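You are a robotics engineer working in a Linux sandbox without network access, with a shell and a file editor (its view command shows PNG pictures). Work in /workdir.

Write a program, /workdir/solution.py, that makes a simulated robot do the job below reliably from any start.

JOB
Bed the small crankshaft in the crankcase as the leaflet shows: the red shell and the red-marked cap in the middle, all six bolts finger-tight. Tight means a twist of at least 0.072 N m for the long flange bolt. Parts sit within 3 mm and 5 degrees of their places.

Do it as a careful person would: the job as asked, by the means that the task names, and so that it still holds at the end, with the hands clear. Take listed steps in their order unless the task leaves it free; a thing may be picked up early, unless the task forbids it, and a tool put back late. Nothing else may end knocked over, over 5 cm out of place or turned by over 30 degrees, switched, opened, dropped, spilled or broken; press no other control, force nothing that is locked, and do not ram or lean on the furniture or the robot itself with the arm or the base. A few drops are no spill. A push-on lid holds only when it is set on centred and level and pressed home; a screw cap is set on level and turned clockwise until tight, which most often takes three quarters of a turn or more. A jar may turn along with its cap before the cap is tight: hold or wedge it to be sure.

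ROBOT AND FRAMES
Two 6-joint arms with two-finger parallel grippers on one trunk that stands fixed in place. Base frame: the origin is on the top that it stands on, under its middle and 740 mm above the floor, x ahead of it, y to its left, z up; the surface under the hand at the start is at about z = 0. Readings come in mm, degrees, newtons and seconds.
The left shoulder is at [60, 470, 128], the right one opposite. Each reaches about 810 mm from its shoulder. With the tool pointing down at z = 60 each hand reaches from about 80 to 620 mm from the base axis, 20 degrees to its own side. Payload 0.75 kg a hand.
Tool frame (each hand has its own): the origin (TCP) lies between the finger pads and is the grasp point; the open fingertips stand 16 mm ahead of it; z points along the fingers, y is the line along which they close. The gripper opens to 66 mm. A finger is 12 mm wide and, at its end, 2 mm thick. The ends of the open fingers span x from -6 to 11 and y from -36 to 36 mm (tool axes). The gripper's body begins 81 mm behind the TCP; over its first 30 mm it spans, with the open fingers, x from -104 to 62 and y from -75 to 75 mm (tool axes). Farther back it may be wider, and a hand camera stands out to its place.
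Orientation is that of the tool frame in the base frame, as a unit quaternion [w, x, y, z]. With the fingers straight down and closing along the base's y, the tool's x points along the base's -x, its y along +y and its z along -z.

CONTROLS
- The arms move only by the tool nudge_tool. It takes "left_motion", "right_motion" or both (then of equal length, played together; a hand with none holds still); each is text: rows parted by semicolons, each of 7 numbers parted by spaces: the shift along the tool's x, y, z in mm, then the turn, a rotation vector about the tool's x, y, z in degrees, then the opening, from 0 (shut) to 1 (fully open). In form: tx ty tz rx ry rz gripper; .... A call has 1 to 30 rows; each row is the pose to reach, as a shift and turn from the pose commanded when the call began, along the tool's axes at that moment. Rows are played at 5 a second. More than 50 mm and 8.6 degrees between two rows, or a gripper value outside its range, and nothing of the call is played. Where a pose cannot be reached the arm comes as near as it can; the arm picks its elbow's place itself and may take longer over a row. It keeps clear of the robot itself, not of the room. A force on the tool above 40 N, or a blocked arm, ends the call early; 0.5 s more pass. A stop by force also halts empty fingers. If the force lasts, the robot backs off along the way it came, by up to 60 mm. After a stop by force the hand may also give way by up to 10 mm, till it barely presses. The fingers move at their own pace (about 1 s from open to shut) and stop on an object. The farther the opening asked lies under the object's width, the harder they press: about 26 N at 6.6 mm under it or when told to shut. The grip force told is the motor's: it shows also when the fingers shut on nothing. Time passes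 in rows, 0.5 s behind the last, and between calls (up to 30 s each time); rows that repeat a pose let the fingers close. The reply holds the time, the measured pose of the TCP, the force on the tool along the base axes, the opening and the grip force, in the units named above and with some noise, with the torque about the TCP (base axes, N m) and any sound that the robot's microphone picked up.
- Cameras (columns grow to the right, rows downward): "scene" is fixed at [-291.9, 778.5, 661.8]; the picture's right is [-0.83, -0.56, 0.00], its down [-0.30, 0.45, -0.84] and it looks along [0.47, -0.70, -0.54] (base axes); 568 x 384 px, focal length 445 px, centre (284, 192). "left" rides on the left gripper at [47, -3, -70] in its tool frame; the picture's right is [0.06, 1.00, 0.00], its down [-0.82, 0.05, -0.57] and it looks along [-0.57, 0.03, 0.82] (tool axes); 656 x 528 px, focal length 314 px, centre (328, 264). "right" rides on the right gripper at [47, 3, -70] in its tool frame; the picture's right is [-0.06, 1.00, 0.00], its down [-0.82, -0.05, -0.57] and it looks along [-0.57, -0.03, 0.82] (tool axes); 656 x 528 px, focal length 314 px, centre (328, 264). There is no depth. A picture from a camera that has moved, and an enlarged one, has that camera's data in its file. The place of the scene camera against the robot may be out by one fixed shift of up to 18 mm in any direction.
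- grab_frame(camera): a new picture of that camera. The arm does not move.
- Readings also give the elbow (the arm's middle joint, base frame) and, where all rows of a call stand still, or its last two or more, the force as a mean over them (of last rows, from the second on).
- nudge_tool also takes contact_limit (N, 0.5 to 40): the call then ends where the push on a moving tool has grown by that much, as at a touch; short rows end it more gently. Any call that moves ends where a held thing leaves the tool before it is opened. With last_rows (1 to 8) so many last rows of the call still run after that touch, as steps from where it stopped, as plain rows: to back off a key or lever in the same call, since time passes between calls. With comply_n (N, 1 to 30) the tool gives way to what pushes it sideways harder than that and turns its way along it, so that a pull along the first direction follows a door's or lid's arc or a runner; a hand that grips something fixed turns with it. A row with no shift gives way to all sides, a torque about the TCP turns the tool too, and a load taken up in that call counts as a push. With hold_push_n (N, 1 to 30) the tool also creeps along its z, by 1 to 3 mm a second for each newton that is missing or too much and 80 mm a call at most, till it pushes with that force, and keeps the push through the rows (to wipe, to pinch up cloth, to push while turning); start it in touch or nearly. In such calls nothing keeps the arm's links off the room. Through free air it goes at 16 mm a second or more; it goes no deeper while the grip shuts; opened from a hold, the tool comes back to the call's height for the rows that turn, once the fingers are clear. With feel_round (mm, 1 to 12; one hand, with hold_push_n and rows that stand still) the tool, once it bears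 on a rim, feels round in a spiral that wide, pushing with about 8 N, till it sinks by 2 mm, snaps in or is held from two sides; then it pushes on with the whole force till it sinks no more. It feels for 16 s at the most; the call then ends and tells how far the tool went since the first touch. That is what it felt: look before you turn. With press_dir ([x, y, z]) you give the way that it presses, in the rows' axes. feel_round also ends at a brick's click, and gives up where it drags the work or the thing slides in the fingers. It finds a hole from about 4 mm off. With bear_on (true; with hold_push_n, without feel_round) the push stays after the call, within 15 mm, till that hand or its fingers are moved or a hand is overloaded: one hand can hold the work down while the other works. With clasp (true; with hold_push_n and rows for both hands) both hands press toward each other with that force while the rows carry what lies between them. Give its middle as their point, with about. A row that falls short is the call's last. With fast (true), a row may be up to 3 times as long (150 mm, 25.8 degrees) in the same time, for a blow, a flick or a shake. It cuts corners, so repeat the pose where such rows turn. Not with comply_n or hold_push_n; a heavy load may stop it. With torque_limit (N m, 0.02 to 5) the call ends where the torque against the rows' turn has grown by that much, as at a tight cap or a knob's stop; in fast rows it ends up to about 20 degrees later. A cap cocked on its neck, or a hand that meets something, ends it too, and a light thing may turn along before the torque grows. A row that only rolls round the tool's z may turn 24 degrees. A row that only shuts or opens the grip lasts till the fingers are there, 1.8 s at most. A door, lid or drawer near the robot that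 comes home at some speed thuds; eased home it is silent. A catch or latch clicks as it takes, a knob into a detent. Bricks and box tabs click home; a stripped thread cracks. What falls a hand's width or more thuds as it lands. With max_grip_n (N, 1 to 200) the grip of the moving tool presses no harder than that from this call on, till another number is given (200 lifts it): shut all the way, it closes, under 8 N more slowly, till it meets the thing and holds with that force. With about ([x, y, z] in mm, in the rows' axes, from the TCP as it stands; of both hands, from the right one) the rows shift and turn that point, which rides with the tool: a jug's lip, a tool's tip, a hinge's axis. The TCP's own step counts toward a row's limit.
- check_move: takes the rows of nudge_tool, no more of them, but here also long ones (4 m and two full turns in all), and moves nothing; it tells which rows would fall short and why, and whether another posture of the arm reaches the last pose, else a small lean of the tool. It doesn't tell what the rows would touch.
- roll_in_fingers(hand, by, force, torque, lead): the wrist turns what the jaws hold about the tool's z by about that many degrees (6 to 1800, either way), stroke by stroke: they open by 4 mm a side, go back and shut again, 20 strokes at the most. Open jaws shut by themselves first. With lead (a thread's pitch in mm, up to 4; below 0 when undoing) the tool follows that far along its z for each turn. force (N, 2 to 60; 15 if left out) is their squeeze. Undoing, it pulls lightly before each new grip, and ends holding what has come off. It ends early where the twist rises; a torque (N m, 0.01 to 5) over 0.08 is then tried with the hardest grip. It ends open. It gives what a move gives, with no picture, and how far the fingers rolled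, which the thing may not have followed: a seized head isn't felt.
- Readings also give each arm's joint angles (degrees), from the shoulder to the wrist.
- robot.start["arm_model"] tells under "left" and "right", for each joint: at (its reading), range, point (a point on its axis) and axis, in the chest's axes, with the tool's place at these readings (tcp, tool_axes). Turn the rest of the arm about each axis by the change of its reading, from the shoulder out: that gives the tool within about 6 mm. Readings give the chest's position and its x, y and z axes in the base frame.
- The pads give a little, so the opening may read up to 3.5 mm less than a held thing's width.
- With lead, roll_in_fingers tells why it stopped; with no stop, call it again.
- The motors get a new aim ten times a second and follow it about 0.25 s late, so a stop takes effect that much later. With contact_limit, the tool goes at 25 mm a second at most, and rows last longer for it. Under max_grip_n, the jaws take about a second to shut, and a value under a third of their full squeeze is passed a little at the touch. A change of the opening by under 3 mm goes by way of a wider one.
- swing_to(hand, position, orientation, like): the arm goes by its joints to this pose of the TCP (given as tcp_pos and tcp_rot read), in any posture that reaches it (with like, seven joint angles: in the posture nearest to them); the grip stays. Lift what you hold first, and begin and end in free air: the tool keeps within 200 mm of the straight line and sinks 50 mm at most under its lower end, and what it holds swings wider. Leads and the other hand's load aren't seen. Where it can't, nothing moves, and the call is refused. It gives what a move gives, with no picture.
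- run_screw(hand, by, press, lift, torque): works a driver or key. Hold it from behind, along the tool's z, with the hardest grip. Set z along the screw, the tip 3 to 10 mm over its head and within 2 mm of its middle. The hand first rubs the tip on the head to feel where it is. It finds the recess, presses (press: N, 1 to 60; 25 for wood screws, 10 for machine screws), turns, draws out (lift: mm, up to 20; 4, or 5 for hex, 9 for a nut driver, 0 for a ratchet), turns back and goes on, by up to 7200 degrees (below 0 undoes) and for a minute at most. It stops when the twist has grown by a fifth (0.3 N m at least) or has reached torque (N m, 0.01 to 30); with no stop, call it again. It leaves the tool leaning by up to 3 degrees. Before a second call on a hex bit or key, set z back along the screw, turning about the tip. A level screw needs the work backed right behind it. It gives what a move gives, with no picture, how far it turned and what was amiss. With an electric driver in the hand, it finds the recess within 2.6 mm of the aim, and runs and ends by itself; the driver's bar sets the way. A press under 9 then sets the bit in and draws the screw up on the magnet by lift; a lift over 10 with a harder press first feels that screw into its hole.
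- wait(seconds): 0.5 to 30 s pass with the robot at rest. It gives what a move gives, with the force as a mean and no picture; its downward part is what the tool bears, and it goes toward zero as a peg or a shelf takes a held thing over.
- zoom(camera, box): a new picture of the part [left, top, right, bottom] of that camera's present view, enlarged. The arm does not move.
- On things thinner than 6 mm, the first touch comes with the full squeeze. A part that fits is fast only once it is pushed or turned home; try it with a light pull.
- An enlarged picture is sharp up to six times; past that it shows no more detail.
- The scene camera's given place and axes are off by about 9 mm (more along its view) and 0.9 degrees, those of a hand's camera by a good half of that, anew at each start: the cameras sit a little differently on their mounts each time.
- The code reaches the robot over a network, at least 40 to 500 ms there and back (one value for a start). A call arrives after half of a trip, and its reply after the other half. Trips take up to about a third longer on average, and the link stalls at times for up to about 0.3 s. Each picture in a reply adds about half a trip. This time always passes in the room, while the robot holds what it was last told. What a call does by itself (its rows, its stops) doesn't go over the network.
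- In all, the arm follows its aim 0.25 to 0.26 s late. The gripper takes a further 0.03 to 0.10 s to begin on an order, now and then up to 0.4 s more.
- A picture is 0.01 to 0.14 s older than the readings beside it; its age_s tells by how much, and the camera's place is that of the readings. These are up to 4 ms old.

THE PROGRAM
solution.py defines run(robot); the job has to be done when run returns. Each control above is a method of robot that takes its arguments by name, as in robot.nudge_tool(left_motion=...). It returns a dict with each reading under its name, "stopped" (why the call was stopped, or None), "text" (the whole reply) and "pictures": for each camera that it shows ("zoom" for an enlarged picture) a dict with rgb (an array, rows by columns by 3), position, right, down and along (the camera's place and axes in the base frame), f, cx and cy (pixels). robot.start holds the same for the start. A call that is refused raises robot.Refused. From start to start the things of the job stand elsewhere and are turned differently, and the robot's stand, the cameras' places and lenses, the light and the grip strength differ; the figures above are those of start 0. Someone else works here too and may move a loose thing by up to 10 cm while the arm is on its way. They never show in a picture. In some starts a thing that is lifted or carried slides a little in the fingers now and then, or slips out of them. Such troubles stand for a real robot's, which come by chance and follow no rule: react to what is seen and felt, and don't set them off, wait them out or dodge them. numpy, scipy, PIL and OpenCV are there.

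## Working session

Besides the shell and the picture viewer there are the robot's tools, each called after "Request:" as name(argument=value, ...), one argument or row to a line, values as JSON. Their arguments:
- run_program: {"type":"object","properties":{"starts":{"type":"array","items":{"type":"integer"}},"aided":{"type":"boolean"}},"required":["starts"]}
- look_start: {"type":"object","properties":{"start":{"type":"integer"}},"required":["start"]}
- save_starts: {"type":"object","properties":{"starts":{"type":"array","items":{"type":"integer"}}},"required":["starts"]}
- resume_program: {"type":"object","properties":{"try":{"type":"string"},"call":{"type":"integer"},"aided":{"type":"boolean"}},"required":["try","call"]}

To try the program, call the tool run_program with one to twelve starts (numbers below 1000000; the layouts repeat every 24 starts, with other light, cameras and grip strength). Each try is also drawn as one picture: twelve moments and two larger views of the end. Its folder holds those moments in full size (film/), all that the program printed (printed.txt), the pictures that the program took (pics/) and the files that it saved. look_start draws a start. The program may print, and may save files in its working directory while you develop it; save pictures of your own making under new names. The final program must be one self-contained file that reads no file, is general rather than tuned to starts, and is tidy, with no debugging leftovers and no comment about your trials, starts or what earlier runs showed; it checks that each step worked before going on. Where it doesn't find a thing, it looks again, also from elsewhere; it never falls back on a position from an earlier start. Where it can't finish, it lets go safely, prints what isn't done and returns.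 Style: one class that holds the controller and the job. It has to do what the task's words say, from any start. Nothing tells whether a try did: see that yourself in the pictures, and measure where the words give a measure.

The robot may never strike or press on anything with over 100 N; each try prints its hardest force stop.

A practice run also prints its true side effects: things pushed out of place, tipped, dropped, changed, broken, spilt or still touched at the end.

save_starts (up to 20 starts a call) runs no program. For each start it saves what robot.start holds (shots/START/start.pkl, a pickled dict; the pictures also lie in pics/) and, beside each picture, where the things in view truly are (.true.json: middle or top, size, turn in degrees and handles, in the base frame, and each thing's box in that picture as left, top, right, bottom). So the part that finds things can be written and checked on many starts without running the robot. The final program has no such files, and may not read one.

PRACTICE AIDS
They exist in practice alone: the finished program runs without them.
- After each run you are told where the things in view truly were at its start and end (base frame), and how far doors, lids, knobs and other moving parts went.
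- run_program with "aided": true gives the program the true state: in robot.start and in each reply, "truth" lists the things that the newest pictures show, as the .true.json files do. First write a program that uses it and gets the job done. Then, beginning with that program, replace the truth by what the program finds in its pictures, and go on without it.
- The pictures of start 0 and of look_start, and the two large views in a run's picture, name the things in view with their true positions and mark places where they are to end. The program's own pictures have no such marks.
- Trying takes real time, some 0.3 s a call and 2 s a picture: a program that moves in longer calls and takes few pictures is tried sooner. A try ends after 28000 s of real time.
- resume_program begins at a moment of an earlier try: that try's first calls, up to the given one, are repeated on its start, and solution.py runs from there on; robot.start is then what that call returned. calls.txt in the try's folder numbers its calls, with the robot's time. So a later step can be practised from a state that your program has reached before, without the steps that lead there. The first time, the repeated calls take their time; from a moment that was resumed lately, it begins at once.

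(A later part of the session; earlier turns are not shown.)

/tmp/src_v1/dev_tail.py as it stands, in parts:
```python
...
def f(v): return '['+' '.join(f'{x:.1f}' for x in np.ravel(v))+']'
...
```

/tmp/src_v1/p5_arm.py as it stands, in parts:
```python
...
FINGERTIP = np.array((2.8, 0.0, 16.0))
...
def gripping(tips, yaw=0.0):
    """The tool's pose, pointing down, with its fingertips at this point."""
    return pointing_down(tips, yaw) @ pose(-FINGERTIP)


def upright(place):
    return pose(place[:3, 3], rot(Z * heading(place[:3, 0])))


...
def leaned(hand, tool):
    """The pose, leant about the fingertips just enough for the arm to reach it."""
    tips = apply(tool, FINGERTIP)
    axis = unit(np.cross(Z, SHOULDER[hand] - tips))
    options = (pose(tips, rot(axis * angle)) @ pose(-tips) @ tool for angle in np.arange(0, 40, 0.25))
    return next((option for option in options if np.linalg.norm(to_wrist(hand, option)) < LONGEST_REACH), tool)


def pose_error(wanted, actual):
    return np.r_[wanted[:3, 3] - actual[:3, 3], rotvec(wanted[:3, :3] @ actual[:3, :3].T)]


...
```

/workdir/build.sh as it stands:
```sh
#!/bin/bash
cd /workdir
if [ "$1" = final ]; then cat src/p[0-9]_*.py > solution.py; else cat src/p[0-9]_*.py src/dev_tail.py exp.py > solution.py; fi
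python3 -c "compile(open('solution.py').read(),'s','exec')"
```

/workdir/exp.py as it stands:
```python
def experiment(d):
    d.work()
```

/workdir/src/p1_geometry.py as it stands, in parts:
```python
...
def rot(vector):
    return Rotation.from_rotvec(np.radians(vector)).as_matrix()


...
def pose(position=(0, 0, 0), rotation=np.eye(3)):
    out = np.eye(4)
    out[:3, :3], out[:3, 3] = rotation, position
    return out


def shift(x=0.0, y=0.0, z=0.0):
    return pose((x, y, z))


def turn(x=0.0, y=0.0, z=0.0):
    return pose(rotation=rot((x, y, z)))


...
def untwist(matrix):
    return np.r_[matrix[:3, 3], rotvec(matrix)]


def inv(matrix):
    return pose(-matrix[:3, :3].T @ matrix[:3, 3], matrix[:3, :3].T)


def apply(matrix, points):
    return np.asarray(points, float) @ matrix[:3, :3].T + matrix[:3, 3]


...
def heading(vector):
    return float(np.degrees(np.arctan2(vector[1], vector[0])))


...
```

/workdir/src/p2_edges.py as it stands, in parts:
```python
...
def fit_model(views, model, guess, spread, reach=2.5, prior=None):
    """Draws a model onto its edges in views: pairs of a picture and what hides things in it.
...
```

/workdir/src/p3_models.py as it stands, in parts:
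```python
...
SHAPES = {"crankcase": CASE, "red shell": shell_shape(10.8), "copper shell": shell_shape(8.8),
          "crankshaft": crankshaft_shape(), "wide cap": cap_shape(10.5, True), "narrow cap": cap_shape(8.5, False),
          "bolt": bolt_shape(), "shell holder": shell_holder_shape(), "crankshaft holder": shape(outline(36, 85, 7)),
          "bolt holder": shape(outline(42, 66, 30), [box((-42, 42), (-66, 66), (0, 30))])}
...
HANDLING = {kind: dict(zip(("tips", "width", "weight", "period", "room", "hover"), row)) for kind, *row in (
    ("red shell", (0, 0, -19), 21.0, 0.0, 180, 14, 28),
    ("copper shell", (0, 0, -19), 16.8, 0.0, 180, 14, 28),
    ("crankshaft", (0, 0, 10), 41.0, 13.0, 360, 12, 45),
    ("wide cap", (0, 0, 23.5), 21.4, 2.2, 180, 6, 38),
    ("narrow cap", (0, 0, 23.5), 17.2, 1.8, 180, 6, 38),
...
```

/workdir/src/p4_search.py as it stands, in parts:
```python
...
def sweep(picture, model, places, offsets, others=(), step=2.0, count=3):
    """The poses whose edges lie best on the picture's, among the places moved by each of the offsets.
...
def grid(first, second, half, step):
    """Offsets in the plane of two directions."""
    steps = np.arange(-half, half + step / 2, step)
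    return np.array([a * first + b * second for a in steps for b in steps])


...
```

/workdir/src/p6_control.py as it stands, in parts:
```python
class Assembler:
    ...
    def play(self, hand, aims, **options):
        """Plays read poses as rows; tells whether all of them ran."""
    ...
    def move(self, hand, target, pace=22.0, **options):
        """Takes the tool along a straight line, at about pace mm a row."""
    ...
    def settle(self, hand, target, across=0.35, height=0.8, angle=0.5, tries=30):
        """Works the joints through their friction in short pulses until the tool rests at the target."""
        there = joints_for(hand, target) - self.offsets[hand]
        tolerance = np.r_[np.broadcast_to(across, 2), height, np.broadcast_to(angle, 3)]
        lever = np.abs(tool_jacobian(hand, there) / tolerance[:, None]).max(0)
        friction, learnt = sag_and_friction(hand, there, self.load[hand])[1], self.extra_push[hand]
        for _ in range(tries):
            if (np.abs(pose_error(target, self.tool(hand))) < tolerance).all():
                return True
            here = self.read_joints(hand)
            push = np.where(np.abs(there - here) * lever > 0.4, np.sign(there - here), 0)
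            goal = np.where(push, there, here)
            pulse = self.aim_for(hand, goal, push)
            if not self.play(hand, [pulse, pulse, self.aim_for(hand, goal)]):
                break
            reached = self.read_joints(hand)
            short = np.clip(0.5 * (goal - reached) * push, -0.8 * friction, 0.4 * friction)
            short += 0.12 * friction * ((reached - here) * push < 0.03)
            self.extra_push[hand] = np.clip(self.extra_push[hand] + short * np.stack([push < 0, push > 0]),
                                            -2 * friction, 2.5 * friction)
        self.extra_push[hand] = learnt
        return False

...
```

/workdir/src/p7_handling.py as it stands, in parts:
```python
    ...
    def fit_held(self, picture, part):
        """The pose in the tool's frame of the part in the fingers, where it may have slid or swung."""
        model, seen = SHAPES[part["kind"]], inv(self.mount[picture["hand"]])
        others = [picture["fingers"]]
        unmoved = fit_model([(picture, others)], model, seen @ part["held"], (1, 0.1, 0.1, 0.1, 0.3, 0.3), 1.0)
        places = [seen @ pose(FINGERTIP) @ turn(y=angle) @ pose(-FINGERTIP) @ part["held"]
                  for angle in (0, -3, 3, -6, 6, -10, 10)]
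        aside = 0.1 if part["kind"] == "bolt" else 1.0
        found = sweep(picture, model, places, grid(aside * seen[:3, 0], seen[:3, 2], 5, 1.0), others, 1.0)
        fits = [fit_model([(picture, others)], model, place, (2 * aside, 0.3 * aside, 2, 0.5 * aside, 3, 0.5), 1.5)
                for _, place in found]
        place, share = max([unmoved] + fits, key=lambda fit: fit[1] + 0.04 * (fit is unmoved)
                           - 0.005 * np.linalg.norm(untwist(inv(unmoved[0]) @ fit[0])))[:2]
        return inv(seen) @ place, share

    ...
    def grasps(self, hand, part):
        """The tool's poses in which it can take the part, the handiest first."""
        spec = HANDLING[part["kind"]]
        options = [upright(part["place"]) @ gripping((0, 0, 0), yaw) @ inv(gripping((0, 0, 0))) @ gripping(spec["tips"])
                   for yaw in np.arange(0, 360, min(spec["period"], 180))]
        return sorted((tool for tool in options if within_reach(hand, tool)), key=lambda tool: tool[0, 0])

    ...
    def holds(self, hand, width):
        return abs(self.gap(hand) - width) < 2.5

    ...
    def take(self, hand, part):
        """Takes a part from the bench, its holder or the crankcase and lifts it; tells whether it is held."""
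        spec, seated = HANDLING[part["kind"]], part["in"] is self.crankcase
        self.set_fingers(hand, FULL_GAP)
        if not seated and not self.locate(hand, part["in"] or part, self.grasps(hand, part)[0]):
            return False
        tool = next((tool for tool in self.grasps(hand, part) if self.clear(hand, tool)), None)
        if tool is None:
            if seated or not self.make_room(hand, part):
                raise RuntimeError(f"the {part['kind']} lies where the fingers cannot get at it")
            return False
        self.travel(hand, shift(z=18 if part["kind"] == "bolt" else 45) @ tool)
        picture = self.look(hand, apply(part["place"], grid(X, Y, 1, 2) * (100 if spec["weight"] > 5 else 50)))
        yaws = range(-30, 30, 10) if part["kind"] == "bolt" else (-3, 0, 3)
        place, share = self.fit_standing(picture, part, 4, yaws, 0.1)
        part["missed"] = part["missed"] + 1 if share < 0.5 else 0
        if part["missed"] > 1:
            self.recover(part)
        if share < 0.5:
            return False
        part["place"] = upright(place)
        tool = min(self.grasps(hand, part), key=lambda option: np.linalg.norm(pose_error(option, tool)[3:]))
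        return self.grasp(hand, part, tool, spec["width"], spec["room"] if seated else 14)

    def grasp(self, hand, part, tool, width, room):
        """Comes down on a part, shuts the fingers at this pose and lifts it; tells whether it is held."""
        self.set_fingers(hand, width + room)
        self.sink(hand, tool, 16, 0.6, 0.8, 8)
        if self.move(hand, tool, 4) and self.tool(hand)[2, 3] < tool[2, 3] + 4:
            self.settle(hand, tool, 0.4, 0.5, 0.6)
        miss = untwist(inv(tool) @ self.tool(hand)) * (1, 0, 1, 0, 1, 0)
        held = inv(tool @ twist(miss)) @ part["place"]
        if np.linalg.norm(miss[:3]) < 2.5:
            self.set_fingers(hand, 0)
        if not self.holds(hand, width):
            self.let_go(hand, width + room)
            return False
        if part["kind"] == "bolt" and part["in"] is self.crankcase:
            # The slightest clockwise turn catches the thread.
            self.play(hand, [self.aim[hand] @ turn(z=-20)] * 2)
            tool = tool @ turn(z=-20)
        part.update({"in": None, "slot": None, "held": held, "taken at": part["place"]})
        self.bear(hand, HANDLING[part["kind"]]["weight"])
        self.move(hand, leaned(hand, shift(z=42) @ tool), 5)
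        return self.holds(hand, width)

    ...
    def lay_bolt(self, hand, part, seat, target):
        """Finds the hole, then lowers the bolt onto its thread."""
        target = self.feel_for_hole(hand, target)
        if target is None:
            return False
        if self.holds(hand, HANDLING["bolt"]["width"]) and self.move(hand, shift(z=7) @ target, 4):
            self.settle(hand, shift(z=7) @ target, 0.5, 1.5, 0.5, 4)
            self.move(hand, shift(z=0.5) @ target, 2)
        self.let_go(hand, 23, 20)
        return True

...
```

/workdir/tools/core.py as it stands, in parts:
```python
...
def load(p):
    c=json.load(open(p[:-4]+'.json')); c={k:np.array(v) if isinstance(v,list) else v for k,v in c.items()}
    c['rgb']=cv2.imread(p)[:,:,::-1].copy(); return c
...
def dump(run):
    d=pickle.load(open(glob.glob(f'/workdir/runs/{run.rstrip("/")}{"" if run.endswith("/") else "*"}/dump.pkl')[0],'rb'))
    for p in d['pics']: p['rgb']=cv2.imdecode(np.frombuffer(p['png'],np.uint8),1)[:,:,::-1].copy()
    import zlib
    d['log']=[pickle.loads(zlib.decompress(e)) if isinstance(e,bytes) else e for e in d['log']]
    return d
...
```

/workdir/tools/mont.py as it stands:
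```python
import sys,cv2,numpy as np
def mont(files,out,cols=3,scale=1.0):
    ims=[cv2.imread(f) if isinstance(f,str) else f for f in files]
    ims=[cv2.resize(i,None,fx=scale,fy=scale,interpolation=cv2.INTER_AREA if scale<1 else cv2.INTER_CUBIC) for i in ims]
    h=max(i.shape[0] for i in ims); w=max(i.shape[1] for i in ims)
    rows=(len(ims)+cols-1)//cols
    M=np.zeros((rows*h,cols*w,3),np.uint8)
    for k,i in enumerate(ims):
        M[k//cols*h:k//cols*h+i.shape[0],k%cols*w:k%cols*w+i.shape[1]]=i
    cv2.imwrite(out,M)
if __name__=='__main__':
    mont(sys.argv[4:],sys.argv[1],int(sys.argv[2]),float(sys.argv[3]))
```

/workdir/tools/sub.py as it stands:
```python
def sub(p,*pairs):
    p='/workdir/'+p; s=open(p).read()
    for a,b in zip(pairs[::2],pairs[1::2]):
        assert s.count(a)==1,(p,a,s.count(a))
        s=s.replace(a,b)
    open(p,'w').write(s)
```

```bash
cd /workdir; cat > tools/heldtest.py <<'E'
import sys; sys.path.insert(0,'/workdir/tools')
from core import *
from multiprocessing import Pool
S=pickle.load(open('/workdir/tools/heldset.pkl','rb'))
S=[o for o in S if not o['run'].startswith('039')]
def cands(o,swing,dz):
    p=dict(o['pic']); p['rgb']=cv2.imdecode(np.frombuffer(p['png'],np.uint8),1)[:,:,::-1].copy()
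    true=inv(gripping(HANDLING['bolt']['tips']))
    held=pose(-dz*Z)@pose(FINGERTIP)@turn(y=swing)@pose(-FINGERTIP)@true
    model,seen=SHAPES['bolt'],inv(o['mount']); others=[p['fingers']]
    unmoved=fit_model([(p,others)],model,seen@held,(1,.1,.1,.1,.3,.3),1.0)
    places=[seen@pose(FINGERTIP)@turn(y=a)@pose(-FINGERTIP)@held for a in (0,-3,3,-6,6,-10,10)]
    found=sweep(p,model,places,grid(.1*seen[:3,0],seen[:3,2],5,1.),others,1.,7)
    fits=[fit_model([(p,others)],model,pl,(.2,.03,2,.05,3,.5),1.5) for _,pl in found]
    return [(f[1],untwist(inv(unmoved[0])@f[0]),untwist(inv(seen@true)@f[0]),apply(inv(seen)@f[0],-39*Z)-apply(true,-39*Z)) for f in [unmoved]+fits]
def job(i):
    return {k:cands(S[i],*k) for k in ((0,0),(0,3),(6,0),(-10,0))}
if __name__=='__main__':
    with Pool(4) as P: R=P.map(job,range(len(S)))
    pickle.dump(([(o['run'],o['n']) for o in S],R),open('/tmp/heldres.pkl','wb'))
E
nproc; time OMP_NUM_THREADS=1 python3 tools/heldtest.py; cat > /tmp/q2.py <<'E'
import pickle,numpy as np
N,R=pickle.load(open('/tmp/heldres.pkl','rb'))
for cnt in (3,7):
  for pen in (.005,.01,.015,.02,.03):
    s=f'count {cnt} pen {pen}:'
    for k in R[0]:
        E=[]
        for r in R:
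            c=r[k][:cnt+1]; b=max(range(len(c)),key=lambda i:c[i][0]+.04*(i==0)-np.linalg.norm(c[i][1]*(.005,.005,.005,pen,pen,.005)))
            E.append((c[b][3][0],c[b][2][4]))
        E=np.abs(E); s+=f'  {k} tip>1.5: {(E[:,0]>1.5).sum()} >3: {(E[:,0]>3).sum()} sw>4: {(E[:,1]>4).sum()}'
    print(s)
print(len(R))
E
python3 /tmp/q2.py
```

```text
2
count 3 pen 0.005:  (0, 0) tip>1.5: 6 >3: 4 sw>4: 4  (0, 3) tip>1.5: 6 >3: 2 sw>4: 2  (6, 0) tip>1.5: 16 >3: 10 sw>4: 10  (-10, 0) tip>1.5: 82 >3: 80 sw>4: 80
count 3 pen 0.01:  (0, 0) tip>1.5: 4 >3: 2 sw>4: 2  (0, 3) tip>1.5: 5 >3: 1 sw>4: 1  (6, 0) tip>1.5: 19 >3: 13 sw>4: 13  (-10, 0) tip>1.5: 159 >3: 158 sw>4: 158
count 3 pen 0.015:  (0, 0) tip>1.5: 3 >3: 1 sw>4: 1  (0, 3) tip>1.5: 4 >3: 0 sw>4: 0  (6, 0) tip>1.5: 23 >3: 17 sw>4: 17  (-10, 0) tip>1.5: 203 >3: 202 sw>4: 202
count 3 pen 0.02:  (0, 0) tip>1.5: 3 >3: 1 sw>4: 1  (0, 3) tip>1.5: 4 >3: 0 sw>4: 0  (6, 0) tip>1.5: 37 >3: 30 sw>4: 31  (-10, 0) tip>1.5: 211 >3: 210 sw>4: 210
count 3 pen 0.03:  (0, 0) tip>1.5: 2 >3: 0 sw>4: 0  (0, 3) tip>1.5: 4 >3: 0 sw>4: 0  (6, 0) tip>1.5: 73 >3: 68 sw>4: 69  (-10, 0) tip>1.5: 221 >3: 221 sw>4: 221
count 7 pen 0.005:  (0, 0) tip>1.5: 9 >3: 5 sw>4: 6  (0, 3) tip>1.5: 15 >3: 13 sw>4: 13  (6, 0) tip>1.5: 16 >3: 9 sw>4: 10  (-10, 0) tip>1.5: 87 >3: 87 sw>4: 87
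count 7 pen 0.01:  (0, 0) tip>1.5: 5 >3: 2 sw>4: 3  (0, 3) tip>1.5: 8 >3: 5 sw>4: 5  (6, 0) tip>1.5: 19 >3: 11 sw>4: 12  (-10, 0) tip>1.5: 172 >3: 172 sw>4: 172
count 7 pen 0.015:  (0, 0) tip>1.5: 4 >3: 1 sw>4: 2  (0, 3) tip>1.5: 5 >3: 1 sw>4: 1  (6, 0) tip>1.5: 23 >3: 16 sw>4: 17  (-10, 0) tip>1.5: 216 >3: 216 sw>4: 216
count 7 pen 0.02:  (0, 0) tip>1.5: 3 >3: 1 sw>4: 1  (0, 3) tip>1.5: 3 >3: 0 sw>4: 0  (6, 0) tip>1.5: 37 >3: 29 sw>4: 31  (-10, 0) tip>1.5: 225 >3: 225 sw>4: 225
count 7 pen 0.03:  (0, 0) tip>1.5: 3 >3: 0 sw>4: 0  (0, 3) tip>1.5: 3 >3: 0 sw>4: 0  (6, 0) tip>1.5: 74 >3: 68 sw>4: 69  (-10, 0) tip>1.5: 226 >3: 226 sw>4: 226
226
real	1m38.988s
user	3m12.326s
sys	0m2.714s
```

```bash
cd /workdir; awk '($1>=888 && $1<=1000) || ($1>=1117 && $1<=1170)' runs/045_start116/notes.txt | grep -v "case \[\|MARK" | cut -c1-130 | head -64; cat > /tmp/q.py <<'E'
import sys; sys.path.insert(0,'tools')
from core import *
d=dump('045_start116/')
last=None
for n,c,a,r in d['log']:
    if 880<=n<=1165:
        b=[(t['centre'],t['yaw'],t['tilt']) for t in r.get('truth') or [] if 'bolt' in t['name'] and 'holder' not in t['name'] and np.linalg.norm(np.array(t['centre'][:2])-(50,100))<50]
        if b and b!=last: print(n,b); last=b
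E
python3 /tmp/q.py | head -20
```

```text
888 t1438  examined [41.9 95.1 9.8] 0.64 [63.5 101.4 7.9] up [1.0 -0.0 0.1]
888 t1438 FOUND bolt [63.5 101.4 7.9] up [1.0 0.0 0.1]
892 t1449  standing bolt holder 0.78 [0.2 0.4 0.7 0.0 0.1 -0.0] at [48.6 -256.6 1.1]
895 t1456  regrasps 4 spot [290.0 -460.0 0.0]
897 t1456 TRANSFER right lean 0 to [290.0 -460.0 8.2] up [1.0 0.0 0.1]
910 t1480   settle True 6 [0.2 0.2 0.8 0.0 0.0 -0.1] z 35.95
941 t1521   settle False 30 [0.0 -0.4 -3.5 -0.3 -0.1 -0.1] z 19.95
941 t1521  let go at [-113.9 68.8 -64.5] gap 18.5 F [-0.8, -1.1, 9.5]
945 t1528  grasp False 65.5
953 t1545  examined [49.5 97.2 6.2] 0.82 [63.6 101.4 6.4] up [1.0 -0.0 0.1]
953 t1545 FOUND bolt [63.6 101.4 6.4] up [1.0 0.0 0.1]
957 t1556  standing bolt holder 0.78 [-0.0 0.0 0.6 0.0 0.1 -0.0] at [48.6 -256.6 1.2]
960 t1562  regrasps 4 spot [290.0 -460.0 0.0]
962 t1562 TRANSFER right lean 0 to [290.0 -460.0 8.2] up [1.0 0.0 0.1]
977 t1590   settle True 8 [0.0 0.5 0.2 0.1 -0.1 -0.1] z 34.57
978 t1592  let go at [-113.0 69.6 -64.5] gap 19.3 F [0.7, -13.9, -0.3]
982 t1599  grasp False 65.4
990 t1615  examined [49.9 97.8 4.8] 0.83 [63.5 101.4 6.0] up [1.0 -0.0 0.1]
990 t1615 FOUND bolt [63.5 101.4 6.0] up [1.0 0.0 0.1]
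994 t1627  standing bolt holder 0.79 [-0.0 -0.2 0.7 0.0 0.1 -0.0] at [48.7 -256.8 1.3]
997 t1633  regrasps 4 spot [290.0 -460.0 0.0]
999 t1633 TRANSFER right lean 0 to [290.0 -460.0 8.2] up [1.0 0.0 0.1]
1117 t1871  examined [50.0 97.3 4.8] 0.84 [64.3 101.6 5.6] up [1.0 -0.0 0.1]
1117 t1871 FOUND bolt [64.3 101.6 5.6] up [1.0 0.0 0.1]
1121 t1882  standing bolt holder 0.77 [0.0 0.1 0.3 0.0 0.1 0.0] at [48.6 -256.4 0.9]
1124 t1889  regrasps 4 spot [290.0 -460.0 0.0]
1126 t1889 TRANSFER right lean 0 to [290.0 -460.0 8.2] up [1.0 0.0 0.1]
1133 t1906   settle True 0 [-0.4 0.6 -0.1 0.3 -0.1 -0.0] z 33.96
1142 t1918   settle True 8 [-0.3 0.4 0.2 0.1 -0.1 -0.0] z 17.96
1145 t1924  grasp True 6.5
1152 t1943   settle True 3 [-0.2 0.0 0.6 0.0 0.2 -0.6] z 32.06
1153 t1945  let go at [125.0 -470.6 -70.6] gap 6.5 F [-1.7, 0.5, 1.5]
1165 t1969  examined [290.0 -445.1 6.6] 0.77 [291.0 -457.7 7.5] up [1.0 -0.0 0.1]
1165 t1969 FOUND bolt [291.0 -457.7 7.5] up [1.0 -0.0 0.1]
1168 t1977  standing bolt holder 0.78 [-0.1 -0.3 0.5 0.0 0.1 -0.0] at [48.7 -256.7 0.9]
880 [([51.0, 99.0, 7.0], 105.0, 83)]
916 [([51.0, 99.0, 6.0], 105.0, 84)]
932 [([51.0, 99.0, 6.0], 104.0, 84)]
1143 [([51.0, 100.0, 6.0], 104.0, 84)]
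1144 [([50.0, 100.0, 7.0], 104.0, 84)]
1145 [([51.0, 100.0, 47.0], 104.0, 83)]
1146 [([52.0, 99.0, 177.0], 104.0, 81)]
```

```bash
cd /workdir; awk '($1>=975 && $1<=1030)' runs/045_start121/notes.txt | cut -c1-130 | head -24; echo; awk '($1>=955 && $1<=992)' runs/045_start125/notes.txt | cut -c1-130 | head -24; cat > /tmp/q.py <<'E'
import sys; sys.path.insert(0,'tools')
from core import *
for run,lo,hi in (('045_start121/',1002,1009),('045_start125/',976,982)):
  d=dump(run); print(run)
  for n,c,a,r in d['log']:
    if lo<=n<=hi and 'left_tcp_pos' in r:
        h='left' if 'left_motion' in a else 'right'
        print(n,c[:5],h,len(a.get(h+'_motion','').split(';')),r[h+'_tcp_pos'],r[h+'_ft_force'],r[h+'_wrist_torque'][2],r[h+'_finger_gap'],r[h+'_joint angles'][6],(r.get('stopped') or '')[:60])
E
python3 /tmp/q.py
```

```text
988 t1485   settle False 12 [0.9 -2.6 1.5 -0.3 -0.3 0.5] z 127.76
996 t1496   settle False 3 [-0.1 0.1 2.4 -0.2 -0.1 0.0] z 127.14
1004 t1508   settle False 3 [0.1 -0.3 -8.6 1.3 0.4 0.1] z 126.51
1008 t1513  let go at [27.8 70.1 44.2] gap 24.3 F [-2.9, 6.5, -1.1]
1012 t1519  run in False 540 free 0.11 max 0.12
1014 t1520  case [0.0 0.1 -0.1 -0.0 0.0 0.0]
1014 t1520 INSPECT bolt [26.5 66.0 34.1] 0.78 [-0.2 -0.5 0.2 -0.0 -0.0 8.0]
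1020 t1534  standing bolt 0.93 [0.2 0.4 0.0 -0.0 -0.0 5.6] at [188.0 45.9 106.2]
1030 t1550   settle True 7 [0.1 -0.2 -0.2 0.2 -0.0 -0.1] z 126.15

961 t1548   settle False 3 [0.2 0.1 -3.4 0.4 -0.0 -0.1] z 126.64
969 t1559   settle False 3 [0.5 0.5 2.3 -0.1 -0.2 0.2] z 126.02
977 t1571   settle False 3 [-0.4 -0.1 -4.4 0.6 0.1 0.0] z 125.39
981 t1578  let go at [-26.1 68.4 41.9] gap 24.1 F [-0.9, 3.3, -0.2]
985 t1584  run in False 1440 free 0.09 max 0.11
987 t1585  case [0.2 -0.4 -0.2 0.1 -0.0 0.0]
987 t1585 INSPECT bolt [-26.5 66.0 31.0] 0.66 [-0.0 -0.3 0.1 0.0 0.0 -12.4]
045_start121/
1002 nudge left 3 [188.2, 49.6, 138.5] [-0.3, 2.2, 0.8] 0.1 22.2 138.5 
1003 nudge left 3 [188.5, 50.3, 125.9] [1.7, -7.3, -2.1] 0.02 22.2 138.4 
1004 nudge left 3 [188.6, 50.9, 137.0] [1.4, -3.2, 2.3] -0.03 22.2 138.3 
1005 nudge left 3 [187.7, 51.5, 136.4] [-1.4, 3.3, 1.1] 0.02 0.0 138.4 
1006 nudge left 6 [188.2, 51.7, 135.1] [-1.4, 3.5, -0.3] 0.06 0.0 4.1 
1007 nudge left 2 [188.5, 52.0, 134.7] [-1.3, 6.6, -0.8] 0.08 0.0 -40.9 
1008 nudge left 3 [188.5, 51.8, 134.2] [-2.9, 6.5, -1.1] 0.09 24.3 -41.5 
1009 nudge left 3 [188.4, 52.3, 134.3] [1.4, -4.8, -1.9] 0.04 24.3 -41.5 
045_start125/
976 nudge left 3 [137.8, 55.2, 120.0] [-1.3, 0.8, -4.2] 0.11 22.2 137.1 
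977 nudge left 3 [140.0, 52.8, 128.4] [-0.5, 2.8, -0.8] -0.04 22.2 137.1 
978 nudge left 3 [138.7, 53.4, 128.7] [-0.6, 1.5, 0.3] -0.06 0.0 137.1 
979 nudge left 6 [138.8, 53.0, 128.7] [-1.1, 7.6, -2.1] 0.08 0.0 2.7 
980 nudge left 2 [138.9, 52.4, 128.5] [-0.5, 1.1, 1.3] 0.03 0.0 -42.4 
981 nudge left 3 [138.9, 52.4, 128.5] [-0.9, 3.3, -0.2] 0.04 24.1 -42.7 
982 nudge left 3 [139.3, 53.1, 128.6] [-0.5, 2.5, -2.1] -0.06 24.1 -42.7 
```

```bash
cd /workdir; cat > /tmp/e.py <<'E'
import sys; sys.path.insert(0,'tools')
from sub import sub
sub('src/p7_handling.py',
'''        if part["kind"] == "bolt" and part["in"] is self.crankcase:
            # The slightest clockwise turn catches the thread.
            self.play(hand, [self.aim[hand] @ turn(z=-20)] * 2)
            tool = tool @ turn(z=-20)
''','',
'''        tool = min(self.grasps(hand, part), key=lambda option: np.linalg.norm(pose_error(option, tool)[3:]))
''','''        tool = min(self.grasps(hand, part), key=lambda option: np.linalg.norm(pose_error(option, tool)[3:]))
        if part["kind"] == "bolt":
            # The slightest clockwise turn would catch its thread, so the fingers turn it the other way as they shut.
            tool = tool @ turn(z=-4 * seated)
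            part["place"] = tool @ inv(gripping(spec["tips"]))
''',
'''        places = [seen @ pose(FINGERTIP) @ turn(y=angle) @ pose(-FINGERTIP) @ part["held"]
                  for angle in (0, -3, 3, -6, 6, -10, 10)]
        aside = 0.1 if part["kind"] == "bolt" else 1.0
''','''        aside, swings = (0.1, (0,)) if part["kind"] == "bolt" else (1.0, (0, -3, 3, -6, 6, -10, 10))
        places = [seen @ pose(FINGERTIP) @ turn(y=angle) @ pose(-FINGERTIP) @ part["held"] for angle in swings]
''',
'''        if self.holds(hand, HANDLING["bolt"]["width"]) and self.move(hand, shift(z=7) @ target, 4):
            self.settle(hand, shift(z=7) @ target, 0.5, 1.5, 0.5, 4)
''','''        if self.holds(hand, HANDLING["bolt"]["width"]):
            self.move(hand, shift(z=7) @ target, 4)
            if self.tool(hand)[2, 3] > target[2, 3] + 14:
                self.move(hand, leaned(hand, shift(z=39) @ target), 4)
                return False
            self.settle(hand, shift(z=7) @ target, 0.5, 1.5, 0.5, 4)
''')
sub('src/p6_control.py','''        self.extra_push[hand] = learnt
''','''        self.extra_push[hand] = np.minimum(self.extra_push[hand], learnt)
''')
E
python3 /tmp/e.py; sed -n '/def grasps/,/def is_free/p' src/p7_handling.py | head -8; cat > /tmp/q.py <<'E'
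import sys; sys.path.insert(0,'tools')
from core import *
P=pose((130,20,108),rot(Z*17)); tips=HANDLING['bolt']['tips']
for yaw in (0,60,120):
    tool=upright(P)@gripping((0,0,0),yaw)@inv(gripping((0,0,0)))@gripping(tips)
    Q=tool@turn(z=-4)@inv(gripping(tips)); print(Q[:3,3],heading(Q[:3,0]),Q[2,2])
E
python3 /tmp/q.py; cat > tools/settlestat.py <<'E'
import sys,glob,re
for pre in sys.argv[1:]:
    T=F=n=0; big=0
    for run in sorted(glob.glob(f'/workdir/runs/{pre}_start*')):
        for l in open(run+'/notes.txt'):
            m=re.match(r'\d+ t\d+   settle (\w+) (\d+) \[(.*)\]',l)
            if m:
                n+=int(m.group(2)); T+=m.group(1)=='True'; F+=m.group(1)=='False'
                big+=m.group(1)=='False' and max(abs(float(v)) for v in m.group(3).split()[:3])>3
    print(pre,'ok',T,'failed',F,'off by >3 mm',big,'pulses',n)
E
python3 tools/settlestat.py 040 044 045
```

```text
    def grasps(self, hand, part):
        """The tool's poses in which it can take the part, the handiest first."""
        spec = HANDLING[part["kind"]]
        options = [upright(part["place"]) @ gripping((0, 0, 0), yaw) @ inv(gripping((0, 0, 0))) @ gripping(spec["tips"])
                   for yaw in np.arange(0, 360, min(spec["period"], 180))]
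        return sorted((tool for tool in options if within_reach(hand, tool)), key=lambda tool: tool[0, 0])

    def is_free(self, thing, place):
[130.  20. 108.] 21.0 1.0
[130.  20. 108.] 80.99999999999999 1.0
[130.  20. 108.] 140.99999999999997 1.0
040 ok 1372 failed 136 off by >3 mm 1 pulses 3997
044 ok 1353 failed 153 off by >3 mm 4 pulses 4139
045 ok 1340 failed 167 off by >3 mm 11 pulses 4712
```

```bash
cd /workdir; ./build.sh; python3 -c "import ast;ast.parse(open('solution.py').read())"
```

```text
(no output)
```

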